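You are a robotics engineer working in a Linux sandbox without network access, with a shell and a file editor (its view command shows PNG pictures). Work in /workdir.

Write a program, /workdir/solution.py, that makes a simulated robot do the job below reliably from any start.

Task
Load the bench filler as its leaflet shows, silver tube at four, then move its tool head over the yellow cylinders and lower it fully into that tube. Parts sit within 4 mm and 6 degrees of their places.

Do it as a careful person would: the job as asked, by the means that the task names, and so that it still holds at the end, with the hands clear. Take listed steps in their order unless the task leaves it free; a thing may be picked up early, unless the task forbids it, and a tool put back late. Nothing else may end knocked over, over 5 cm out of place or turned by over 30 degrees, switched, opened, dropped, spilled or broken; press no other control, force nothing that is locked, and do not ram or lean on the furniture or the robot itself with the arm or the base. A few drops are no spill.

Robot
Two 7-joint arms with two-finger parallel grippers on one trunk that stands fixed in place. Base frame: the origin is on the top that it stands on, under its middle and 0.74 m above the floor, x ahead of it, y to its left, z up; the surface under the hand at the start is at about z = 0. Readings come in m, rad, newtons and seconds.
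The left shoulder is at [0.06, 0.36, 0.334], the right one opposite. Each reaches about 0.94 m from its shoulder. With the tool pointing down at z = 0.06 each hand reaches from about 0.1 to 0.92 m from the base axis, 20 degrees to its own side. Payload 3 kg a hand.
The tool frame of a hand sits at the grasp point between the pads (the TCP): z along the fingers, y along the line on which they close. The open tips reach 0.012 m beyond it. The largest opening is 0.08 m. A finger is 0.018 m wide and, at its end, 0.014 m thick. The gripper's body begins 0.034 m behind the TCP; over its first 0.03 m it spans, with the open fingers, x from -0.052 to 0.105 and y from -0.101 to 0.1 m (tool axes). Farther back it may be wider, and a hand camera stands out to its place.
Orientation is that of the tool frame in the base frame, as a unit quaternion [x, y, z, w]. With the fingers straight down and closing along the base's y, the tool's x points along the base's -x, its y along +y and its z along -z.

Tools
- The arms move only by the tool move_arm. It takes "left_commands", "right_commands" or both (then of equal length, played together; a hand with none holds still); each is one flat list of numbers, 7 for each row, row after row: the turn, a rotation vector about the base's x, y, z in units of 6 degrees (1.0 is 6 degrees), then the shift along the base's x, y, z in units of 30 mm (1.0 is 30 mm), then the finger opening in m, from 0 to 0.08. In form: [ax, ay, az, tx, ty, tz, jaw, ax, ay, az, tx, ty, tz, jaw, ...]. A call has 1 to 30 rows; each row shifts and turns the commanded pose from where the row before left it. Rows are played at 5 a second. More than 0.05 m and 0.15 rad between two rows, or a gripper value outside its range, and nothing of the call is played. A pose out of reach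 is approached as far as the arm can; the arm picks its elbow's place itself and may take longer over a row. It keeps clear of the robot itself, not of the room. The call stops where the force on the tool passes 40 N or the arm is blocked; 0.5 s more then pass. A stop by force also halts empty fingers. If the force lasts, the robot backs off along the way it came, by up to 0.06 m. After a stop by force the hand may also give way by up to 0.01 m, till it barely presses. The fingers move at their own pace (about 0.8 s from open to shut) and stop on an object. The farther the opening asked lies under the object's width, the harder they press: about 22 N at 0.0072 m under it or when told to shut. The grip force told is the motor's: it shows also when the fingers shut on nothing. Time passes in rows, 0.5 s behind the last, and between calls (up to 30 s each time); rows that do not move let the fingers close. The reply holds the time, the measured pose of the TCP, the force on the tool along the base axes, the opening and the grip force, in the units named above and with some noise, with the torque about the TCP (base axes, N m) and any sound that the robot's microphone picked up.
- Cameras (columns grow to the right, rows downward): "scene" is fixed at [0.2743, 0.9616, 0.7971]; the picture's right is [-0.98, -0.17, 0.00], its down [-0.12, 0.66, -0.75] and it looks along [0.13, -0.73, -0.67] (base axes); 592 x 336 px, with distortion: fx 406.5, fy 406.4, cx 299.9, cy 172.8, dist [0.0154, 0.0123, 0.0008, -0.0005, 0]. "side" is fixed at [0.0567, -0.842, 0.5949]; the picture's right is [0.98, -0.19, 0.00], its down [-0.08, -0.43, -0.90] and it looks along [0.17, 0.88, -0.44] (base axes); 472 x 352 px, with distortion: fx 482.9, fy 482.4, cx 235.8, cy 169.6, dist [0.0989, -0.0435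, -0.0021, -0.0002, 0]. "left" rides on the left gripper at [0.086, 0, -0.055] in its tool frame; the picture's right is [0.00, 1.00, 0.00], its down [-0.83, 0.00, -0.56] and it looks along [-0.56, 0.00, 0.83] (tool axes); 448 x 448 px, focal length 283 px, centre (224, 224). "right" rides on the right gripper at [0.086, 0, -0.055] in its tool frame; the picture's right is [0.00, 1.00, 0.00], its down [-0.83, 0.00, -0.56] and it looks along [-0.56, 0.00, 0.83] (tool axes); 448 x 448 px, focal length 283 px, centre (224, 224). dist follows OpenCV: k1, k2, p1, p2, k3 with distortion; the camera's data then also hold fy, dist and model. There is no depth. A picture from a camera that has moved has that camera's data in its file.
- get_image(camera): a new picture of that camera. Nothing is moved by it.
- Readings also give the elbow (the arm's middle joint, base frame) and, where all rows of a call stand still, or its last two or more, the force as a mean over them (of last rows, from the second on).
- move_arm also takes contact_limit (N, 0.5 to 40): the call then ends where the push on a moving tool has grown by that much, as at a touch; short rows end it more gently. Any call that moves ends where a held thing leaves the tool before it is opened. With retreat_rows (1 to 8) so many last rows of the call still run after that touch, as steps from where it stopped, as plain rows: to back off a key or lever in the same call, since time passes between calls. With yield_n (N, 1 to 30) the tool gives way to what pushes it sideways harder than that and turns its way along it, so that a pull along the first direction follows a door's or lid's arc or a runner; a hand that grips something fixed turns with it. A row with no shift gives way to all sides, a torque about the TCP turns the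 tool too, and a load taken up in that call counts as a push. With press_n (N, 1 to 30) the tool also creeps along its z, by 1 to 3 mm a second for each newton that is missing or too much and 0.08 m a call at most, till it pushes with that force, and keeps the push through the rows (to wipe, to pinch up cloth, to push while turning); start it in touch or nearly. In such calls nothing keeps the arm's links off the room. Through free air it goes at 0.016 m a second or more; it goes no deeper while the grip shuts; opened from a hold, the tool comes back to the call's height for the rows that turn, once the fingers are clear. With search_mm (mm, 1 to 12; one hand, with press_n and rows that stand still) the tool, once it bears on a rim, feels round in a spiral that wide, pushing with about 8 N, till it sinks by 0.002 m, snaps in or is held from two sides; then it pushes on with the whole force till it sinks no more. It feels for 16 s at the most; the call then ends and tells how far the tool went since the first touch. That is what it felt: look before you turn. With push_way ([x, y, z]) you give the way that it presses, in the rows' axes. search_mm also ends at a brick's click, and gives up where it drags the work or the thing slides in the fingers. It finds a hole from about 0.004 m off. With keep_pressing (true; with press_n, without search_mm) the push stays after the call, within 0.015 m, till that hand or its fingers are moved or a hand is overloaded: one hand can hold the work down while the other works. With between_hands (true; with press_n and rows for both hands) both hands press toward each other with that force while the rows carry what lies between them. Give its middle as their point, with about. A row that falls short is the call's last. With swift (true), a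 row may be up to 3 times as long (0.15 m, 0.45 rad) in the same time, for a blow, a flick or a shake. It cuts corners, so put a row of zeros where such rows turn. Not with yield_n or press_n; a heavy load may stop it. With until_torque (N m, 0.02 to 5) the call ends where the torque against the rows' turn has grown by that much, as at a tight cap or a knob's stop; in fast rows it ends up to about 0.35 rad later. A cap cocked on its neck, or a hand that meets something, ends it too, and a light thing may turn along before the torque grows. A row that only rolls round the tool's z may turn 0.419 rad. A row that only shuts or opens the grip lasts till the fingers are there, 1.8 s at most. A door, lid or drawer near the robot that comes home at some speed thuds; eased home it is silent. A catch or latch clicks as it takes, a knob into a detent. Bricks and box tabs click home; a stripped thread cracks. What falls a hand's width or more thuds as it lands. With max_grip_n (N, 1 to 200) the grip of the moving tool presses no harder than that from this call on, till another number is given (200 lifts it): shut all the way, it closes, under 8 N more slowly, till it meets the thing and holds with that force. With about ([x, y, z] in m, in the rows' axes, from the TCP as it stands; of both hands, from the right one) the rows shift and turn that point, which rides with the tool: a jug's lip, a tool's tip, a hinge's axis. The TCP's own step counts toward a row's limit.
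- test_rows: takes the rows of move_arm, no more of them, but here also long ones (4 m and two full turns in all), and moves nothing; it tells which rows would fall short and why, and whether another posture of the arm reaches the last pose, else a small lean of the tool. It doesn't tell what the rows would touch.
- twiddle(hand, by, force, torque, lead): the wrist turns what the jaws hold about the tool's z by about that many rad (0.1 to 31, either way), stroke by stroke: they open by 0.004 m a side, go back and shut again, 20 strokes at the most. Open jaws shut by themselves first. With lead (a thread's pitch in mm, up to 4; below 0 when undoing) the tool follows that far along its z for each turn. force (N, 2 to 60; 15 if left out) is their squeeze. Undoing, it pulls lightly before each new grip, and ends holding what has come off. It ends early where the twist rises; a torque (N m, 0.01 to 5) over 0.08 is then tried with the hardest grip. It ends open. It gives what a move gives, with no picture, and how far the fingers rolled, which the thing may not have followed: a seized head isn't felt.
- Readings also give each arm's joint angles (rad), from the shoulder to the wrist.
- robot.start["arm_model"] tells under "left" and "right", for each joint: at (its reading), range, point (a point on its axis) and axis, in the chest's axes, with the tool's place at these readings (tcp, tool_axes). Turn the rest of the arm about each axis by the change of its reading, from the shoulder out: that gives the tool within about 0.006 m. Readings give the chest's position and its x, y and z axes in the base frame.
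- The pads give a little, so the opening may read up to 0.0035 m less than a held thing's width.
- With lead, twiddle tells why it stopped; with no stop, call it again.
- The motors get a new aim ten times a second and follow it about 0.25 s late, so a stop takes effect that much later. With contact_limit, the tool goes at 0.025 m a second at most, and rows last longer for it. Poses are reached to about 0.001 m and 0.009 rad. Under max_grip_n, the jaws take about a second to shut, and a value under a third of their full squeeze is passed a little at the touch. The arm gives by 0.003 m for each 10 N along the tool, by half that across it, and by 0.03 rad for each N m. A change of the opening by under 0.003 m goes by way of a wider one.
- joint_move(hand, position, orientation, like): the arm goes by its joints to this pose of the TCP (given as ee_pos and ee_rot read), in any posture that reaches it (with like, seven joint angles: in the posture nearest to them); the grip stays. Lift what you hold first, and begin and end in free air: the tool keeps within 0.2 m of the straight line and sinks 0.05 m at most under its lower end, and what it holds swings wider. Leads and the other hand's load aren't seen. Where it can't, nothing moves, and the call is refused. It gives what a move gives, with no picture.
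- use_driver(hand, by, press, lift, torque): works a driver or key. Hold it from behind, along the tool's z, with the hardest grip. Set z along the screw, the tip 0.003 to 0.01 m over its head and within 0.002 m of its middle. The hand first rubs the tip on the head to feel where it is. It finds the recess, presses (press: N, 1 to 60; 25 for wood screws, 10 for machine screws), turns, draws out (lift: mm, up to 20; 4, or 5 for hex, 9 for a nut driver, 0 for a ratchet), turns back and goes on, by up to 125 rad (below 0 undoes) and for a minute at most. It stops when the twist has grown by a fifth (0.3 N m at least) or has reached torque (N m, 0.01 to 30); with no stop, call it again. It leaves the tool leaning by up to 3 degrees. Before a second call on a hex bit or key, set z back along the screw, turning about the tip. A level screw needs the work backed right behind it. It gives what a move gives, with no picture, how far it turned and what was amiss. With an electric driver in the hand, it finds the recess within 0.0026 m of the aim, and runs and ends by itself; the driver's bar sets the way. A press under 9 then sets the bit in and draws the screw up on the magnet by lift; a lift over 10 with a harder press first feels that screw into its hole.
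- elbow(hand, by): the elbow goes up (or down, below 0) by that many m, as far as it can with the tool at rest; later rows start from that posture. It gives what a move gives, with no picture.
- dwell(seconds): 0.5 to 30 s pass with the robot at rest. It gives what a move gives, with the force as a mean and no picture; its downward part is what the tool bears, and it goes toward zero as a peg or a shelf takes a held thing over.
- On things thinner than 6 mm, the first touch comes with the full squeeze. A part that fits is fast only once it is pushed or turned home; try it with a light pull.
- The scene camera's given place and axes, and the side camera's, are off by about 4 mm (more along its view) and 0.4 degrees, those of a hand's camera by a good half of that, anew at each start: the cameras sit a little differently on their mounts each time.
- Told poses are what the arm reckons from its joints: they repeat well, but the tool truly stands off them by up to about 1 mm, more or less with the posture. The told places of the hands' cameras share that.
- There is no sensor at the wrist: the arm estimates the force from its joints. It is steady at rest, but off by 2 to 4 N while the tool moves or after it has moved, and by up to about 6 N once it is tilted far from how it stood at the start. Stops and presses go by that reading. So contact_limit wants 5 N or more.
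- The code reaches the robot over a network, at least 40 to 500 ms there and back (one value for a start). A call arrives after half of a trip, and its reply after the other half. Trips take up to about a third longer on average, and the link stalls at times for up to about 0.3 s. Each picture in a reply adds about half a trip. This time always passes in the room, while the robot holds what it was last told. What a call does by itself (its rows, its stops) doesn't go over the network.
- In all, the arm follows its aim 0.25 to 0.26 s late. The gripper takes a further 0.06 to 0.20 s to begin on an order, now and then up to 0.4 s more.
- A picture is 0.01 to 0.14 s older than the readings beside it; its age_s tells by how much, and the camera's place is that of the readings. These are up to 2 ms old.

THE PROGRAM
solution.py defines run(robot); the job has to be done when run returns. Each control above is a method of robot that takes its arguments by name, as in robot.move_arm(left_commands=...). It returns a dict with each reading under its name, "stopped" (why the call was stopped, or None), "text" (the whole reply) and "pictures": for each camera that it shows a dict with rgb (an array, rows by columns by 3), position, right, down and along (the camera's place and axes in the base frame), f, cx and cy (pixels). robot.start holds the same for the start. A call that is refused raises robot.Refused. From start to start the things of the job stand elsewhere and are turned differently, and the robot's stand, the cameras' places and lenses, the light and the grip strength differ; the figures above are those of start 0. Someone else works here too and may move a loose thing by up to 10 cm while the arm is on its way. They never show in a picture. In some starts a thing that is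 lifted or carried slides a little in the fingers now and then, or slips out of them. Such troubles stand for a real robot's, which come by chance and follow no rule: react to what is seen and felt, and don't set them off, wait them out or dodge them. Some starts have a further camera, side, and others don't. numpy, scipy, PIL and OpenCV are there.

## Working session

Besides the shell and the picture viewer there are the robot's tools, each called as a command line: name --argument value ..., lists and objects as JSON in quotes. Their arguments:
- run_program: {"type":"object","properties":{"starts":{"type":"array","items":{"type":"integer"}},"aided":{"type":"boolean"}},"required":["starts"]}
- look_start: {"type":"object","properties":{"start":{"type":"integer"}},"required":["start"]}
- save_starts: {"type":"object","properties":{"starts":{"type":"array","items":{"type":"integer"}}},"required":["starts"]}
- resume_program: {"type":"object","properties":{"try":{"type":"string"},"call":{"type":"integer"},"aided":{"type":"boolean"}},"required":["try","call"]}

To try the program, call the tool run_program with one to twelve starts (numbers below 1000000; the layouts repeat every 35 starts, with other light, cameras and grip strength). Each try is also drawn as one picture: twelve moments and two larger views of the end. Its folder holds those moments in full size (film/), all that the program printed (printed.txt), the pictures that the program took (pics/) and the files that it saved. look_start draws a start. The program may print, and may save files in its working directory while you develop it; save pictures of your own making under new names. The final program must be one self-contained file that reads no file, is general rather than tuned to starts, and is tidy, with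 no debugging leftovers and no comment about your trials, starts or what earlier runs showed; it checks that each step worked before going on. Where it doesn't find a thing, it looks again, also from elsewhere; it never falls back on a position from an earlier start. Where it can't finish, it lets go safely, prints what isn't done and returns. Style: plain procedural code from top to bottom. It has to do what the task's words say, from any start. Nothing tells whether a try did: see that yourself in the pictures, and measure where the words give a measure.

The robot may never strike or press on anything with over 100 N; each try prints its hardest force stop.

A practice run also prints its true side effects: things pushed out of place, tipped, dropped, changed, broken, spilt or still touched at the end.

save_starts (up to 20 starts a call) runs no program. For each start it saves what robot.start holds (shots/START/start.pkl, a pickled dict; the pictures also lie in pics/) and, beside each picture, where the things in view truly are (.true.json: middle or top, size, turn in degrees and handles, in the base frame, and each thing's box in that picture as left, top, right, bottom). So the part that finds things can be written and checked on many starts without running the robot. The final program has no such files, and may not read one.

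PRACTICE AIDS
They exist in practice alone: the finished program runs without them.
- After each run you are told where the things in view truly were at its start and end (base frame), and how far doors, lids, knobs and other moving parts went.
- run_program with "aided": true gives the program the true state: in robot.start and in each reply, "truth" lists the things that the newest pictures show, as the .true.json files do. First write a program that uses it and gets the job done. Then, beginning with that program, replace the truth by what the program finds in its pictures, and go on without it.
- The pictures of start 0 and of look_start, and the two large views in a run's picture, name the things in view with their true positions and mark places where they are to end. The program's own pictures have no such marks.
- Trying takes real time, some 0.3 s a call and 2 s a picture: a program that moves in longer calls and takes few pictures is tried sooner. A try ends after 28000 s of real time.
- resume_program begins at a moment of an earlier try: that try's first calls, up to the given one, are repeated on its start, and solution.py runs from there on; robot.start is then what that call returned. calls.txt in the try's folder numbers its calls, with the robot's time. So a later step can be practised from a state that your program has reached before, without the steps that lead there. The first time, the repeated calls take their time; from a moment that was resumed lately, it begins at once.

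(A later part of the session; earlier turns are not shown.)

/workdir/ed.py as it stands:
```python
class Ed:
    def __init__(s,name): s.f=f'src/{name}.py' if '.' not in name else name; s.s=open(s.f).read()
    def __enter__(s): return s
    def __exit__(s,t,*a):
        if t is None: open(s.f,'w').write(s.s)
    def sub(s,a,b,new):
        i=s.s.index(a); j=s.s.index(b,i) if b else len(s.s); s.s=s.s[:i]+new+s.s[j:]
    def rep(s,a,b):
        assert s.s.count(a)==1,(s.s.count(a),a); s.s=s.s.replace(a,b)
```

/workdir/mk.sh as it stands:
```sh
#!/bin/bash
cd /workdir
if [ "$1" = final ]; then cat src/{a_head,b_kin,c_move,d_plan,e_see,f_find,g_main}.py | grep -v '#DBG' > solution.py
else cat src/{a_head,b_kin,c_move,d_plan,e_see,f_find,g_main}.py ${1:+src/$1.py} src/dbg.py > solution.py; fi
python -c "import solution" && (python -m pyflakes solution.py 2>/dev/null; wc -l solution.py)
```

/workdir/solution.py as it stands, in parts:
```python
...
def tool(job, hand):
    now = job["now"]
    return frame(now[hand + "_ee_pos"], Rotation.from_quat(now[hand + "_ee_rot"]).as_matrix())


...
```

run_program --starts '[100,101,102,103,104,105,106,107,108,109,110,111]'

```text
start 100: the program ran to its end; ended at 702 s after 360 calls; force stops 0; side effects: none; picture: runs/033_start100/film.png
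truly, at the start (base frame, m): small yellow cylinder middle [0.244, 0.016, 0.035], turned -141.0 degrees; short black tube middle [0.239, 0.67, 0.063], turned -90.0 degrees; small yellow cylinder middle [0.147, -0.126, 0.035], turned 8.0 degrees; short black tube middle [0.471, 0.67, 0.063], turned -90.0 degrees; small yellow cylinder middle [0.367, 0.031, 0.035], turned -120.0 degrees; short black tube middle [0.355, 0.67, 0.063], turned -90.0 degrees; small yellow cylinder middle [0.373, -0.125, 0.035], turned -116.0 degrees; short silver tube middle [0.297, 0.67, 0.063], turned -90.0 degrees; small yellow cylinder middle [0.465, 0.056, 0.035], turned 27.0 degrees; short black tube middle [0.413, 0.67, 0.063], turned -90.0 degrees; filler tool head middle [0.361, 0.55, 0.249], slid to 0.0 (shut 0.0, open 0.04); filler carriage middle [0.415, 0.55, 0.182], slid to 0.0 (shut 0.0, open 0.407); hose chart middle [0.624, -0.44, 0.133], turned -90.0 degrees; filler leaflet middle [0.614, 0.12, 0.133], turned -90.0 degrees; yellow hose plug middle [0.375, -0.19, 0.008], turned -90.0 degrees; yellow hose plug middle [0.375, -0.27, 0.008], turned -90.0 degrees
truly, at the end (base frame, m): small yellow cylinder middle [0.359, 0.296, 0.051], turned -90.0 degrees; short black tube middle [0.36, 0.143, 0.086], turned -180.0 degrees; small yellow cylinder middle [0.359, 0.142, 0.051], turned 90.0 degrees; short black tube middle [0.359, 0.448, 0.086], turned -120.0 degrees; small yellow cylinder middle [0.359, 0.447, 0.051], turned 0.0 degrees; short black tube middle [0.359, 0.296, 0.086], turned -180.0 degrees; small yellow cylinder middle [0.36, 0.219, 0.051], turned 0.0 degrees; short silver tube middle [0.36, 0.219, 0.086], turned 165.0 degrees; small yellow cylinder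 middle [0.36, 0.371, 0.051], turned -90.0 degrees; short black tube middle [0.36, 0.37, 0.086], turned 180.0 degrees
truly, parts that move: filler tool head slides from 0 (shut) to 40 (open) mm: 0 at the start, 0 to 40 on the way, 40 at the end; filler carriage slides from 0 (shut) to 407 (open) mm: 0 at the start, 0 to 331.3 on the way, 330.7 at the end
Done: the filler is loaded and its head is down in the silver tube.

start 101: the program ran to its end; ended at 598 s after 354 calls; force stops 0; side effects: none; picture: runs/033_start101/film.png
truly, at the start (base frame, m): small yellow cylinder middle [0.242, -0.1, 0.035], turned 161.0 degrees; short black tube middle [0.239, 0.57, 0.063], turned -90.0 degrees; small yellow cylinder middle [0.271, -0.21, 0.035], turned 111.0 degrees; short black tube middle [0.471, 0.57, 0.063], turned -90.0 degrees; small yellow cylinder middle [0.344, -0.058, 0.035], turned -136.0 degrees; short black tube middle [0.355, 0.57, 0.063], turned -90.0 degrees; small yellow cylinder middle [0.416, -0.183, 0.035], turned -116.0 degrees; short silver tube middle [0.297, 0.57, 0.063], turned -90.0 degrees; small yellow cylinder middle [0.443, -0.05, 0.035], turned 171.0 degrees; short black tube middle [0.413, 0.57, 0.063], turned -90.0 degrees; filler carriage middle [0.415, 0.45, 0.182], slid to 0.0 (shut 0.0, open 0.407); filler tool head middle [0.361, 0.45, 0.249], slid to 0.0 (shut 0.0, open 0.04); yellow hose plug middle [0.375, -0.37, 0.008], turned -90.0 degrees; hose chart middle [0.624, -0.54, 0.133], turned -90.0 degrees; yellow hose plug middle [0.375, -0.29, 0.008], turned -90.0 degrees; blue hose plug middle [0.375, -0.43, 0.008], turned -90.0 degrees
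truly, at the end (base frame, m): small yellow cylinder middle [0.36, 0.195, 0.051], turned -90.0 degrees; short black tube middle [0.36, 0.043, 0.086], turned -180.0 degrees; small yellow cylinder middle [0.36, 0.043, 0.051], turned 90.0 degrees; short black tube middle [0.36, 0.347, 0.086], turned -165.0 degrees; small yellow cylinder middle [0.36, 0.347, 0.051], turned 0.0 degrees; short black tube middle [0.36, 0.195, 0.086], turned -165.0 degrees; small yellow cylinder middle [0.36, 0.119, 0.051], turned 0.0 degrees; short silver tube middle [0.36, 0.119, 0.086], turned 180.0 degrees; small yellow cylinder middle [0.36, 0.271, 0.051], turned 90.0 degrees; short black tube middle [0.36, 0.271, 0.086], turned -180.0 degrees
truly, parts that move: filler carriage slides from 0 (shut) to 407 (open) mm: 0 at the start, 0 to 331.5 on the way, 331.3 at the end; filler tool head slides from 0 (shut) to 40 (open) mm: 0 at the start, 0 to 40 on the way, 40 at the end
Done: the filler is loaded and its head is down in the silver tube.

start 102: the program ran to its end; ended at 667 s after 358 calls; force stops 0; side effects: none; picture: runs/033_start102/film.png
truly, at the start (base frame, m): small yellow cylinder middle [0.238, 0.049, 0.035], turned -130.0 degrees; short black tube middle [0.239, 0.57, 0.063], turned -90.0 degrees; small yellow cylinder middle [0.171, -0.131, 0.035], turned -47.0 degrees; short black tube middle [0.471, 0.57, 0.063], turned -90.0 degrees; small yellow cylinder middle [0.348, -0.078, 0.035], turned 40.0 degrees; short black tube middle [0.355, 0.57, 0.063], turned -90.0 degrees; small yellow cylinder middle [0.284, -0.201, 0.035], turned -73.0 degrees; short silver tube middle [0.297, 0.57, 0.063], turned -90.0 degrees; small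 yellow cylinder middle [0.439, -0.089, 0.035], turned -167.0 degrees; short black tube middle [0.413, 0.57, 0.063], turned -90.0 degrees; filler tool head middle [0.361, 0.45, 0.249], slid to 0.0 (shut 0.0, open 0.04); filler carriage middle [0.415, 0.45, 0.182], slid to 0.0 (shut 0.0, open 0.407); filler leaflet middle [0.614, 0.02, 0.133], turned -90.0 degrees; yellow hose plug middle [0.375, -0.29, 0.008], turned -90.0 degrees; yellow hose plug middle [0.375, -0.37, 0.008], turned -90.0 degrees; hose chart middle [0.624, -0.54, 0.133], turned -90.0 degrees
truly, at the end (base frame, m): small yellow cylinder middle [0.36, 0.347, 0.051], turned 0.0 degrees; short black tube middle [0.359, 0.043, 0.086], turned -165.0 degrees; small yellow cylinder middle [0.36, 0.119, 0.051], turned 90.0 degrees; short black tube middle [0.361, 0.347, 0.086], turned -165.0 degrees; small yellow cylinder middle [0.36, 0.271, 0.051], turned 90.0 degrees; short black tube middle [0.359, 0.195, 0.086], turned 150.0 degrees; small yellow cylinder middle [0.36, 0.043, 0.051], turned -90.0 degrees; short silver tube middle [0.36, 0.12, 0.086], turned -118.0 degrees; small yellow cylinder middle [0.36, 0.195, 0.051], turned -180.0 degrees; short black tube middle [0.36, 0.271, 0.086], turned -180.0 degrees
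truly, parts that move: filler tool head slides from 0 (shut) to 40 (open) mm: 0 at the start, 0 to 40 on the way, 40 at the end; filler carriage slides from 0 (shut) to 407 (open) mm: 0 at the start, 0 to 331.2 on the way, 331.2 at the end
Done: the filler is loaded and its head is down in the silver tube.

start 103: the program ran to its end; ended at 742 s after 405 calls; force stops 0; side effects: none; picture: runs/033_start103/film.png
truly, at the start (base frame, m): small yellow cylinder middle [0.189, -0.109, 0.035], turned 50.0 degrees; short black tube middle [0.239, 0.57, 0.063], turned -90.0 degrees; small yellow cylinder middle [0.165, -0.253, 0.035], turned 148.0 degrees; short black tube middle [0.471, 0.57, 0.063], turned -90.0 degrees; small yellow cylinder middle [0.32, -0.066, 0.035], turned -1.0 degrees; short black tube middle [0.355, 0.57, 0.063], turned -90.0 degrees; small yellow cylinder middle [0.329, -0.189, 0.035], turned -3.0 degrees; short silver tube middle [0.297, 0.57, 0.063], turned -90.0 degrees; small yellow cylinder middle [0.404, -0.096, 0.035], turned -47.0 degrees; short black tube middle [0.413, 0.57, 0.063], turned -90.0 degrees; filler carriage middle [0.415, 0.45, 0.182], slid to 0.0 (shut 0.0, open 0.407); filler tool head middle [0.361, 0.45, 0.249], slid to 0.0 (shut 0.0, open 0.04); hose chart middle [0.624, -0.54, 0.133], turned -90.0 degrees; blue hose plug middle [0.375, -0.43, 0.008], turned -90.0 degrees; yellow hose plug middle [0.375, -0.37, 0.008], turned -90.0 degrees; blue hose plug middle [0.375, -0.51, 0.008], turned -90.0 degrees
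truly, at the end (base frame, m): small yellow cylinder middle [0.359, 0.195, 0.051], turned 180.0 degrees; short black tube middle [0.36, 0.043, 0.086], turned 165.0 degrees; small yellow cylinder middle [0.36, 0.044, 0.051], turned 0.0 degrees; short black tube middle [0.36, 0.348, 0.086], turned -166.0 degrees; small yellow cylinder middle [0.36, 0.347, 0.051], turned 90.0 degrees; short black tube middle [0.359, 0.195, 0.086], turned 150.0 degrees; small yellow cylinder middle [0.359, 0.119, 0.051], turned -180.0 degrees; short silver tube middle [0.359, 0.119, 0.086], turned -180.0 degrees; small yellow cylinder middle [0.36, 0.271, 0.051], turned 90.0 degrees; short black tube middle [0.36, 0.27, 0.086], turned 180.0 degrees
truly, parts that move: filler carriage slides from 0 (shut) to 407 (open) mm: 0 at the start, 0 to 331.3 on the way, 331.3 at the end; filler tool head slides from 0 (shut) to 40 (open) mm: 0 at the start, 0 to 40 on the way, 40 at the end
Done: the filler is loaded and its head is down in the silver tube.

start 104: the program ran to its end; ended at 1066 s after 519 calls; force stops 0; side effects: none; picture: runs/033_start104/film.png
truly, at the start (base frame, m): small yellow cylinder middle [0.109, 0.136, 0.035], turned -69.0 degrees; short black tube middle [0.239, 0.67, 0.063], turned -90.0 degrees; small yellow cylinder middle [0.203, -0.104, 0.035], turned -72.0 degrees; short black tube middle [0.471, 0.67, 0.063], turned -90.0 degrees; small yellow cylinder middle [0.301, 0.03, 0.035], turned -92.0 degrees; short black tube middle [0.355, 0.67, 0.063], turned -90.0 degrees; small yellow cylinder middle [0.412, -0.068, 0.035], turned 85.0 degrees; short silver tube middle [0.297, 0.67, 0.063], turned -90.0 degrees;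 small yellow cylinder middle [0.459, 0.029, 0.035], turned -178.0 degrees; short black tube middle [0.413, 0.67, 0.063], turned -90.0 degrees; filler leaflet middle [0.612, 0.139, 0.133], turned -90.0 degrees; filler tool head middle [0.361, 0.55, 0.249], slid to 0.0 (shut 0.0, open 0.04); filler carriage middle [0.415, 0.55, 0.182], slid to 0.0 (shut 0.0, open 0.407); yellow hose plug middle [0.375, -0.19, 0.008], turned -90.0 degrees; yellow hose plug middle [0.375, -0.27, 0.008], turned -90.0 degrees
truly, at the end (base frame, m): small yellow cylinder middle [0.36, 0.371, 0.051], turned -90.0 degrees; short black tube middle [0.359, 0.143, 0.086], turned -174.0 degrees; small yellow cylinder middle [0.36, 0.143, 0.051], turned 0.0 degrees; short black tube middle [0.36, 0.447, 0.086], turned -135.0 degrees; small yellow cylinder middle [0.36, 0.447, 0.051], turned 90.0 degrees; short black tube middle [0.36, 0.296, 0.086], turned -165.0 degrees; small yellow cylinder middle [0.36, 0.219, 0.051], turned 90.0 degrees; short silver tube middle [0.36, 0.22, 0.086], turned 72.0 degrees; small yellow cylinder middle [0.36, 0.296, 0.051], turned 0.0 degrees; short black tube middle [0.36, 0.371, 0.086], turned -165.0 degrees
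truly, parts that move: filler tool head slides from 0 (shut) to 40 (open) mm: 0 at the start, 0 to 40 on the way, 40 at the end; filler carriage slides from 0 (shut) to 407 (open) mm: 0 at the start, 0 to 331.5 on the way, 330.9 at the end
Done: the filler is loaded and its head is down in the silver tube.

start 105: the program ran to its end; ended at 605 s after 353 calls; force stops 0; side effects: none; picture: runs/033_start105/film.png
truly, at the start (base frame, m): small yellow cylinder middle [0.234, -0.029, 0.035], turned -133.0 degrees; short black tube middle [0.239, 0.52, 0.063], turned -90.0 degrees; small yellow cylinder middle [0.166, -0.184, 0.035], turned -36.0 degrees; short black tube middle [0.471, 0.52, 0.063], turned -90.0 degrees; small yellow cylinder middle [0.348, -0.165, 0.035], turned -67.0 degrees; short black tube middle [0.355, 0.52, 0.063], turned -90.0 degrees; small yellow cylinder middle [0.333, -0.257, 0.035], turned 77.0 degrees; short silver tube middle [0.297, 0.52, 0.063], turned -90.0 degrees; small yellow cylinder middle [0.432, -0.17, 0.035], turned -88.0 degrees; short black tube middle [0.413, 0.52, 0.063], turned -90.0 degrees; filler tool head middle [0.361, 0.4, 0.249], slid to 0.0 (shut 0.0, open 0.04); filler carriage middle [0.415, 0.4, 0.182], slid to 0.0 (shut 0.0, open 0.407); hose chart middle [0.624, -0.59, 0.133], turned -90.0 degrees; yellow hose plug middle [0.375, -0.42, 0.008], turned -90.0 degrees; blue hose plug middle [0.375, -0.48, 0.008], turned -90.0 degrees; yellow hose plug middle [0.375, -0.34, 0.008], turned -90.0 degrees
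truly, at the end (base frame, m): small yellow cylinder middle [0.359, 0.298, 0.051], turned 0.0 degrees; short black tube middle [0.36, 0.146, 0.086], turned -135.0 degrees; small yellow cylinder middle [0.36, 0.069, 0.051], turned 90.0 degrees; short black tube middle [0.359, 0.298, 0.086], turned -165.0 degrees; small yellow cylinder middle [0.36, 0.221, 0.051], turned 90.0 degrees; short black tube middle [0.36, -0.006, 0.086], turned -135.0 degrees; small yellow cylinder middle [0.36, -0.007, 0.051], turned 90.0 degrees; short silver tube middle [0.36, 0.069, 0.086], turned -135.0 degrees; small yellow cylinder middle [0.36, 0.145, 0.051], turned -90.0 degrees; short black tube middle [0.36, 0.222, 0.086], turned -165.0 degrees
truly, parts that move: filler tool head slides from 0 (shut) to 40 (open) mm: 0 at the start, 0 to 40 on the way, 40 at the end; filler carriage slides from 0 (shut) to 407 (open) mm: 0 at the start, 0 to 331.3 on the way, 331.3 at the end
Done: the filler is loaded and its head is down in the silver tube.

start 106: the program ran to its end; ended at 717 s after 351 calls; force stops 0; side effects: none; picture: runs/033_start106/film.png
truly, at the start (base frame, m): small yellow cylinder middle [0.178, -0.073, 0.035], turned 79.0 degrees; short black tube middle [0.239, 0.57, 0.063], turned -90.0 degrees; small yellow cylinder middle [0.229, -0.179, 0.035], turned 109.0 degrees; short black tube middle [0.471, 0.57, 0.063], turned -90.0 degrees; small yellow cylinder middle [0.241, 0.051, 0.035], turned -131.0 degrees; short black tube middle [0.355, 0.57, 0.063], turned -90.0 degrees; small yellow cylinder middle [0.388, -0.211, 0.035], turned -164.0 degrees; short silver tube middle [0.297, 0.57, 0.063], turned -90.0 degrees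; small yellow cylinder middle [0.348, -0.08, 0.035], turned 39.0 degrees; short black tube middle [0.413, 0.57, 0.063], turned -90.0 degrees; hose chart middle [0.624, -0.54, 0.133], turned -90.0 degrees; filler leaflet middle [0.614, 0.02, 0.133], turned -90.0 degrees; filler carriage middle [0.415, 0.45, 0.182], slid to 0.0 (shut 0.0, open 0.407); filler tool head middle [0.361, 0.45, 0.249], slid to 0.0 (shut 0.0, open 0.04); blue hose plug middle [0.375, -0.43, 0.008], turned -90.0 degrees; yellow hose plug middle [0.375, -0.37, 0.008], turned -90.0 degrees
truly, at the end (base frame, m): small yellow cylinder middle [0.359, 0.195, 0.051], turned 180.0 degrees; short black tube middle [0.359, 0.043, 0.086], turned -150.0 degrees; small yellow cylinder middle [0.36, 0.119, 0.051], turned -90.0 degrees; short black tube middle [0.36, 0.347, 0.086], turned -165.0 degrees; small yellow cylinder middle [0.36, 0.347, 0.051], turned 0.0 degrees; short black tube middle [0.359, 0.195, 0.086], turned -165.0 degrees; small yellow cylinder middle [0.36, 0.043, 0.051], turned 0.0 degrees; short silver tube middle [0.359, 0.12, 0.086], turned -120.0 degrees; small yellow cylinder middle [0.36, 0.27, 0.051], turned 180.0 degrees; short black tube middle [0.36, 0.27, 0.086], turned 180.0 degrees
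truly, parts that move: filler carriage slides from 0 (shut) to 407 (open) mm: 0 at the start, 0 to 331.1 on the way, 331.1 at the end; filler tool head slides from 0 (shut) to 40 (open) mm: 0 at the start, 0 to 40 on the way, 40 at the end
Done: the filler is loaded and its head is down in the silver tube.

start 107: the program ran to its end; ended at 550 s after 351 calls; force stops 0; side effects: none; picture: runs/033_start107/film.png
truly, at the start (base frame, m): small yellow cylinder middle [0.224, -0.049, 0.035], turned -133.0 degrees; short black tube middle [0.239, 0.57, 0.063], turned -90.0 degrees; small yellow cylinder middle [0.257, -0.149, 0.035], turned -101.0 degrees; short black tube middle [0.471, 0.57, 0.063], turned -90.0 degrees; small yellow cylinder middle [0.376, -0.099, 0.035], turned -92.0 degrees; short black tube middle [0.355, 0.57, 0.063], turned -90.0 degrees; small yellow cylinder middle [0.358, -0.207, 0.035], turned 54.0 degrees; short silver tube middle [0.297, 0.57, 0.063], turned -90.0 degrees; small yellow cylinder middle [0.455, -0.057, 0.035], turned 93.0 degrees; short black tube middle [0.413, 0.57, 0.063], turned -90.0 degrees; filler tool head middle [0.361, 0.45, 0.249], slid to 0.0 (shut 0.0, open 0.04); filler carriage middle [0.415, 0.45, 0.182], slid to 0.0 (shut 0.0, open 0.407); hose chart middle [0.624, -0.54, 0.133], turned -90.0 degrees; yellow hose plug middle [0.375, -0.37, 0.008], turned -90.0 degrees; yellow hose plug middle [0.375, -0.29, 0.008], turned -90.0 degrees; blue hose plug middle [0.375, -0.43, 0.008], turned -90.0 degrees
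truly, at the end (base frame, m): small yellow cylinder middle [0.359, 0.347, 0.051], turned 0.0 degrees; short black tube middle [0.359, 0.042, 0.086], turned 165.0 degrees; small yellow cylinder middle [0.359, 0.119, 0.051], turned 90.0 degrees; short black tube middle [0.36, 0.347, 0.086], turned -165.0 degrees; small yellow cylinder middle [0.36, 0.195, 0.051], turned -90.0 degrees; short black tube middle [0.359, 0.195, 0.086], turned 150.0 degrees; small yellow cylinder middle [0.36, 0.042, 0.051], turned 180.0 degrees; short silver tube middle [0.359, 0.119, 0.086], turned -180.0 degrees; small yellow cylinder middle [0.359, 0.272, 0.051], turned 0.0 degrees; short black tube middle [0.36, 0.271, 0.086], turned -180.0 degrees
truly, parts that move: filler tool head slides from 0 (shut) to 40 (open) mm: 0 at the start, 0 to 40 on the way, 40 at the end; filler carriage slides from 0 (shut) to 407 (open) mm: 0 at the start, 0 to 331.4 on the way, 331.2 at the end
Done: the filler is loaded and its head is down in the silver tube.

start 108: the program ran to its end; ended at 684 s after 391 calls; force stops 0; side effects: none; picture: runs/033_start108/film.png
truly, at the start (base frame, m): small yellow cylinder middle [0.082, 0.204, 0.035], turned -112.0 degrees; short black tube middle [0.239, 0.67, 0.063], turned -90.0 degrees; small yellow cylinder middle [0.166, 0.02, 0.035], turned -126.0 degrees; short black tube middle [0.471, 0.67, 0.063], turned -90.0 degrees; small yellow cylinder middle [0.298, -0.018, 0.035], turned -108.0 degrees; short black tube middle [0.355, 0.67, 0.063], turned -90.0 degrees; small yellow cylinder middle [0.384, -0.098, 0.035], turned 4.0 degrees; short silver tube middle [0.297, 0.67, 0.063], turned -90.0 degrees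; small yellow cylinder middle [0.429, 0.0, 0.035], turned -84.0 degrees; short black tube middle [0.413, 0.67, 0.063], turned -90.0 degrees; filler tool head middle [0.361, 0.55, 0.249], slid to 0.0 (shut 0.0, open 0.04); filler carriage middle [0.415, 0.55, 0.182], slid to 0.0 (shut 0.0, open 0.407); filler leaflet middle [0.606, 0.164, 0.133], turned -88.0 degrees; hose chart middle [0.624, -0.44, 0.133], turned -90.0 degrees; yellow hose plug middle [0.375, -0.19, 0.008], turned -90.0 degrees; yellow hose plug middle [0.375, -0.27, 0.008], turned -90.0 degrees
truly, at the end (base frame, m): small yellow cylinder middle [0.361, 0.143, 0.051], turned 180.0 degrees; short black tube middle [0.36, 0.143, 0.086], turned -165.0 degrees; small yellow cylinder middle [0.36, 0.294, 0.051], turned -90.0 degrees; short black tube middle [0.358, 0.448, 0.086], turned -133.0 degrees; small yellow cylinder middle [0.36, 0.37, 0.051], turned -90.0 degrees; short black tube middle [0.36, 0.295, 0.086], turned -165.0 degrees; small yellow cylinder middle [0.359, 0.219, 0.051], turned 0.0 degrees; short silver tube middle [0.359, 0.219, 0.086], turned 147.0 degrees; small yellow cylinder middle [0.359, 0.447, 0.051], turned 180.0 degrees; short black tube middle [0.359, 0.371, 0.086], turned -167.0 degrees
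truly, parts that move: filler tool head slides from 0 (shut) to 40 (open) mm: 0 at the start, 0 to 40 on the way, 40 at the end; filler carriage slides from 0 (shut) to 407 (open) mm: 0 at the start, 0 to 331.6 on the way, 330.8 at the end
Done: the filler is loaded and its head is down in the silver tube.

start 109: the program ran to its end; ended at 608 s after 351 calls; force stops 0; side effects: none; picture: runs/033_start109/film.png
truly, at the start (base frame, m): small yellow cylinder middle [0.142, 0.072, 0.035], turned -177.0 degrees; short black tube middle [0.239, 0.57, 0.063], turned -90.0 degrees; small yellow cylinder middle [0.242, -0.076, 0.035], turned 13.0 degrees; short black tube middle [0.471, 0.57, 0.063], turned -90.0 degrees; small yellow cylinder middle [0.351, -0.071, 0.035], turned 166.0 degrees; short black tube middle [0.355, 0.57, 0.063], turned -90.0 degrees; small yellow cylinder middle [0.382, -0.209, 0.035], turned 42.0 degrees; short silver tube middle [0.297, 0.57, 0.063], turned -90.0 degrees; small yellow cylinder middle [0.432, -0.094, 0.035], turned -93.0 degrees; short black tube middle [0.413, 0.57, 0.063], turned -90.0 degrees; filler carriage middle [0.415, 0.45, 0.182], slid to 0.0 (shut 0.0, open 0.407); filler tool head middle [0.361, 0.45, 0.249], slid to 0.0 (shut 0.0, open 0.04); yellow hose plug middle [0.375, -0.29, 0.008], turned -90.0 degrees; filler leaflet middle [0.599, 0.018, 0.133], turned -94.0 degrees; yellow hose plug middle [0.375, -0.37, 0.008], turned -90.0 degrees; blue hose plug middle [0.375, -0.43, 0.008], turned -90.0 degrees
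truly, at the end (base frame, m): small yellow cylinder middle [0.36, 0.347, 0.051], turned 0.0 degrees; short black tube middle [0.36, 0.044, 0.086], turned 180.0 degrees; small yellow cylinder middle [0.36, 0.195, 0.051], turned 90.0 degrees; short black tube middle [0.361, 0.347, 0.086], turned -165.0 degrees; small yellow cylinder middle [0.36, 0.27, 0.051], turned 180.0 degrees; short black tube middle [0.359, 0.196, 0.086], turned -165.0 degrees; small yellow cylinder middle [0.36, 0.044, 0.051], turned 90.0 degrees; short silver tube middle [0.36, 0.119, 0.086], turned 180.0 degrees; small yellow cylinder middle [0.36, 0.119, 0.051], turned -90.0 degrees; short black tube middle [0.36, 0.27, 0.086], turned -180.0 degrees
truly, parts that move: filler carriage slides from 0 (shut) to 407 (open) mm: 0 at the start, 0 to 331.3 on the way, 331.2 at the end; filler tool head slides from 0 (shut) to 40 (open) mm: 0 at the start, 0 to 40 on the way, 40 at the end
Done: the filler is loaded and its head is down in the silver tube.

start 110: the program ran to its end; ended at 613 s after 393 calls; force stops 0; side effects: none; picture: runs/033_start110/film.png
truly, at the start (base frame, m): small yellow cylinder middle [0.177, -0.038, 0.035], turned 56.0 degrees; short black tube middle [0.239, 0.57, 0.063], turned -90.0 degrees; small yellow cylinder middle [0.205, -0.126, 0.035], turned -97.0 degrees; short black tube middle [0.471, 0.57, 0.063], turned -90.0 degrees; small yellow cylinder middle [0.418, -0.107, 0.035], turned 170.0 degrees; short black tube middle [0.355, 0.57, 0.063], turned -90.0 degrees; small yellow cylinder middle [0.303, -0.238, 0.035], turned -71.0 degrees; short silver tube middle [0.297, 0.57, 0.063], turned -90.0 degrees; small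 yellow cylinder middle [0.437, -0.186, 0.035], turned 3.0 degrees; short black tube middle [0.413, 0.57, 0.063], turned -90.0 degrees; filler tool head middle [0.361, 0.45, 0.249], slid to 0.0 (shut 0.0, open 0.04); filler carriage middle [0.415, 0.45, 0.182], slid to 0.0 (shut 0.0, open 0.407); hose chart middle [0.624, -0.54, 0.133], turned -90.0 degrees; blue hose plug middle [0.375, -0.43, 0.008], turned -90.0 degrees; yellow hose plug middle [0.375, -0.37, 0.008], turned -90.0 degrees; blue hose plug middle [0.375, -0.51, 0.008], turned -90.0 degrees
truly, at the end (base frame, m): small yellow cylinder middle [0.359, 0.347, 0.051], turned -180.0 degrees; short black tube middle [0.359, 0.043, 0.086], turned -180.0 degrees; small yellow cylinder middle [0.359, 0.195, 0.051], turned 0.0 degrees; short black tube middle [0.36, 0.347, 0.086], turned -165.0 degrees; small yellow cylinder middle [0.359, 0.271, 0.051], turned -90.0 degrees; short black tube middle [0.359, 0.194, 0.086], turned -165.0 degrees; small yellow cylinder middle [0.36, 0.043, 0.051], turned 0.0 degrees; short silver tube middle [0.359, 0.12, 0.086], turned -120.0 degrees; small yellow cylinder middle [0.36, 0.12, 0.051], turned 90.0 degrees; short black tube middle [0.359, 0.271, 0.086], turned 180.0 degrees
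truly, parts that move: filler tool head slides from 0 (shut) to 40 (open) mm: 0 at the start, 0 to 40 on the way, 40 at the end; filler carriage slides from 0 (shut) to 407 (open) mm: 0 at the start, 0 to 331.4 on the way, 331.3 at the end
Done: the filler is loaded and its head is down in the silver tube.

start 111: the program ran to its end; ended at 544 s after 359 calls; force stops 0; side effects: none; picture: runs/033_start111/film.png
truly, at the start (base frame, m): small yellow cylinder middle [0.235, -0.109, 0.035], turned 3.0 degrees; short black tube middle [0.239, 0.47, 0.063], turned -90.0 degrees; small yellow cylinder middle [0.219, -0.222, 0.035], turned 163.0 degrees; short black tube middle [0.471, 0.47, 0.063], turned -90.0 degrees; small yellow cylinder middle [0.343, -0.175, 0.035], turned -91.0 degrees; short black tube middle [0.355, 0.47, 0.063], turned -90.0 degrees; small yellow cylinder middle [0.324, -0.282, 0.035], turned -113.0 degrees; short silver tube middle [0.297, 0.47, 0.063], turned -90.0 degrees; small yellow cylinder middle [0.428, -0.194, 0.035], turned -97.0 degrees; short black tube middle [0.413, 0.47, 0.063], turned -90.0 degrees; filler carriage middle [0.415, 0.35, 0.182], slid to 0.0 (shut 0.0, open 0.407); filler tool head middle [0.361, 0.35, 0.249], slid to 0.0 (shut 0.0, open 0.04); yellow hose plug middle [0.375, -0.39, 0.008], turned -90.0 degrees; yellow hose plug middle [0.375, -0.47, 0.008], turned -90.0 degrees; blue hose plug middle [0.375, -0.53, 0.008], turned -90.0 degrees; yellow air hose middle [0.27, -0.43, 0.003]
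truly, at the end (base frame, m): small yellow cylinder middle [0.359, 0.247, 0.051], turned 90.0 degrees; short black tube middle [0.359, 0.095, 0.086], turned -120.0 degrees; small yellow cylinder middle [0.359, 0.019, 0.051], turned -90.0 degrees; short black tube middle [0.36, 0.248, 0.086], turned -165.0 degrees; small yellow cylinder middle [0.359, 0.171, 0.051], turned 90.0 degrees; short black tube middle [0.36, -0.057, 0.086], turned -138.0 degrees; small yellow cylinder middle [0.36, -0.057, 0.051], turned -90.0 degrees; short silver tube middle [0.359, 0.02, 0.086], turned -135.0 degrees; small yellow cylinder middle [0.359, 0.094, 0.051], turned -90.0 degrees; short black tube middle [0.359, 0.171, 0.086], turned -165.0 degrees
truly, parts that move: filler carriage slides from 0 (shut) to 407 (open) mm: 0 at the start, 0 to 331.3 on the way, 331.3 at the end; filler tool head slides from 0 (shut) to 40 (open) mm: 0 at the start, 0 to 40 on the way, 40 at the end
Done: the filler is loaded and its head is down in the silver tube.
```

View /workdir/runs/033_start104/film.png

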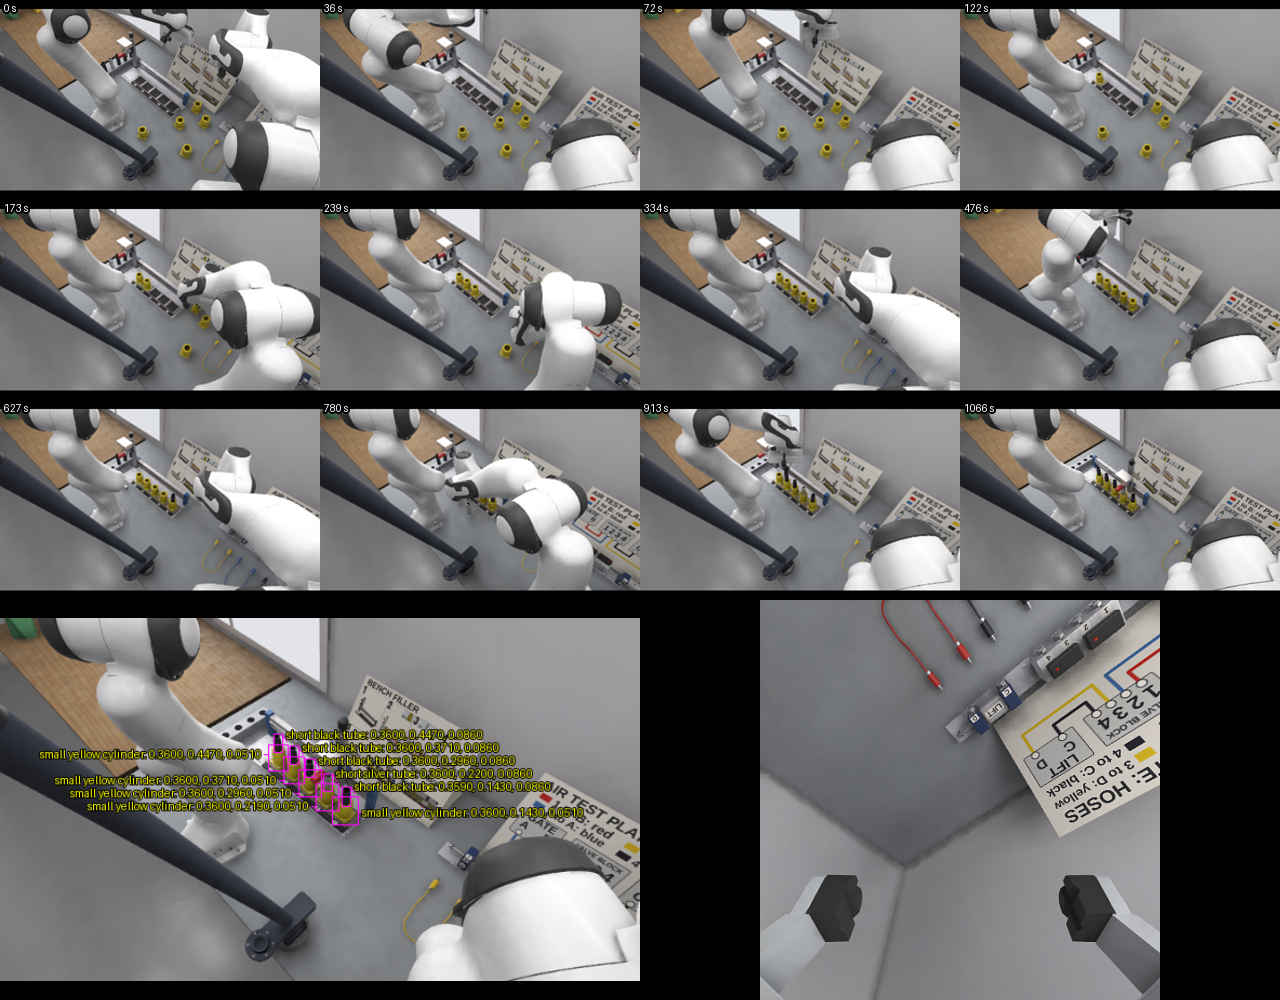

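```bash
cd /workdir; ls runs/033_start104 runs/033_start104/film; sed -n 1,12p runs/033_start104/calls.txt | cut -c1-260; cat runs/033_start*/calls.txt | sed -E 's/[-0-9.]+/N/g' | cut -c1-160 | sort | uniq -c | sort -rn | head -30; df -h /workdir | tail -1
```

```text
runs/033_start104:
calls.txt
film
film.png
pics
printed.txt
solution.py

runs/033_start104/film:
00_0s.png
01_36s.png
02_72s.png
03_122s.png
04_173s.png
05_239s.png
06_334s.png
07_476s.png
08_627s.png
09_780s.png
10_913s.png
11_1066s.png
1 1.4 s move_arm
2 2.7 s move_arm
3 5.9 s joint_move
4 7.9 s joint_move
5 9.3 s dwell
6 9.8 s get_image
7 12.7 s joint_move
8 14.1 s dwell
9 14.5 s get_image
10 17.0 s joint_move
11 18.4 s dwell
12 18.9 s get_image
   1537 N N s move_arm
   1270 N N s joint_move
    865 N N s get_image
    865 N N s dwell
/dev/vda        252G   14G   68G  18% /
```

```bash
cd /workdir && python - <<'E'
from ed import Ed
with Ed('g_main') as e:
    e.rep('''            job["last seen"] = tool(job, hand)[:3, 3]
''','''            print(f"A {kind} slipped out of the fingers and has to be found again.")
            job["last seen"] = tool(job, hand)[:3, 3]
''')
E
./mk.sh final; python unused.py; cp solution.py final_v2.py; diff final_v1.py final_v2.py
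```

```text
2207 solution.py
unused top ['run']
long []
1971a1972
>             print(f"A {kind} slipped out of the fingers and has to be found again.")
```

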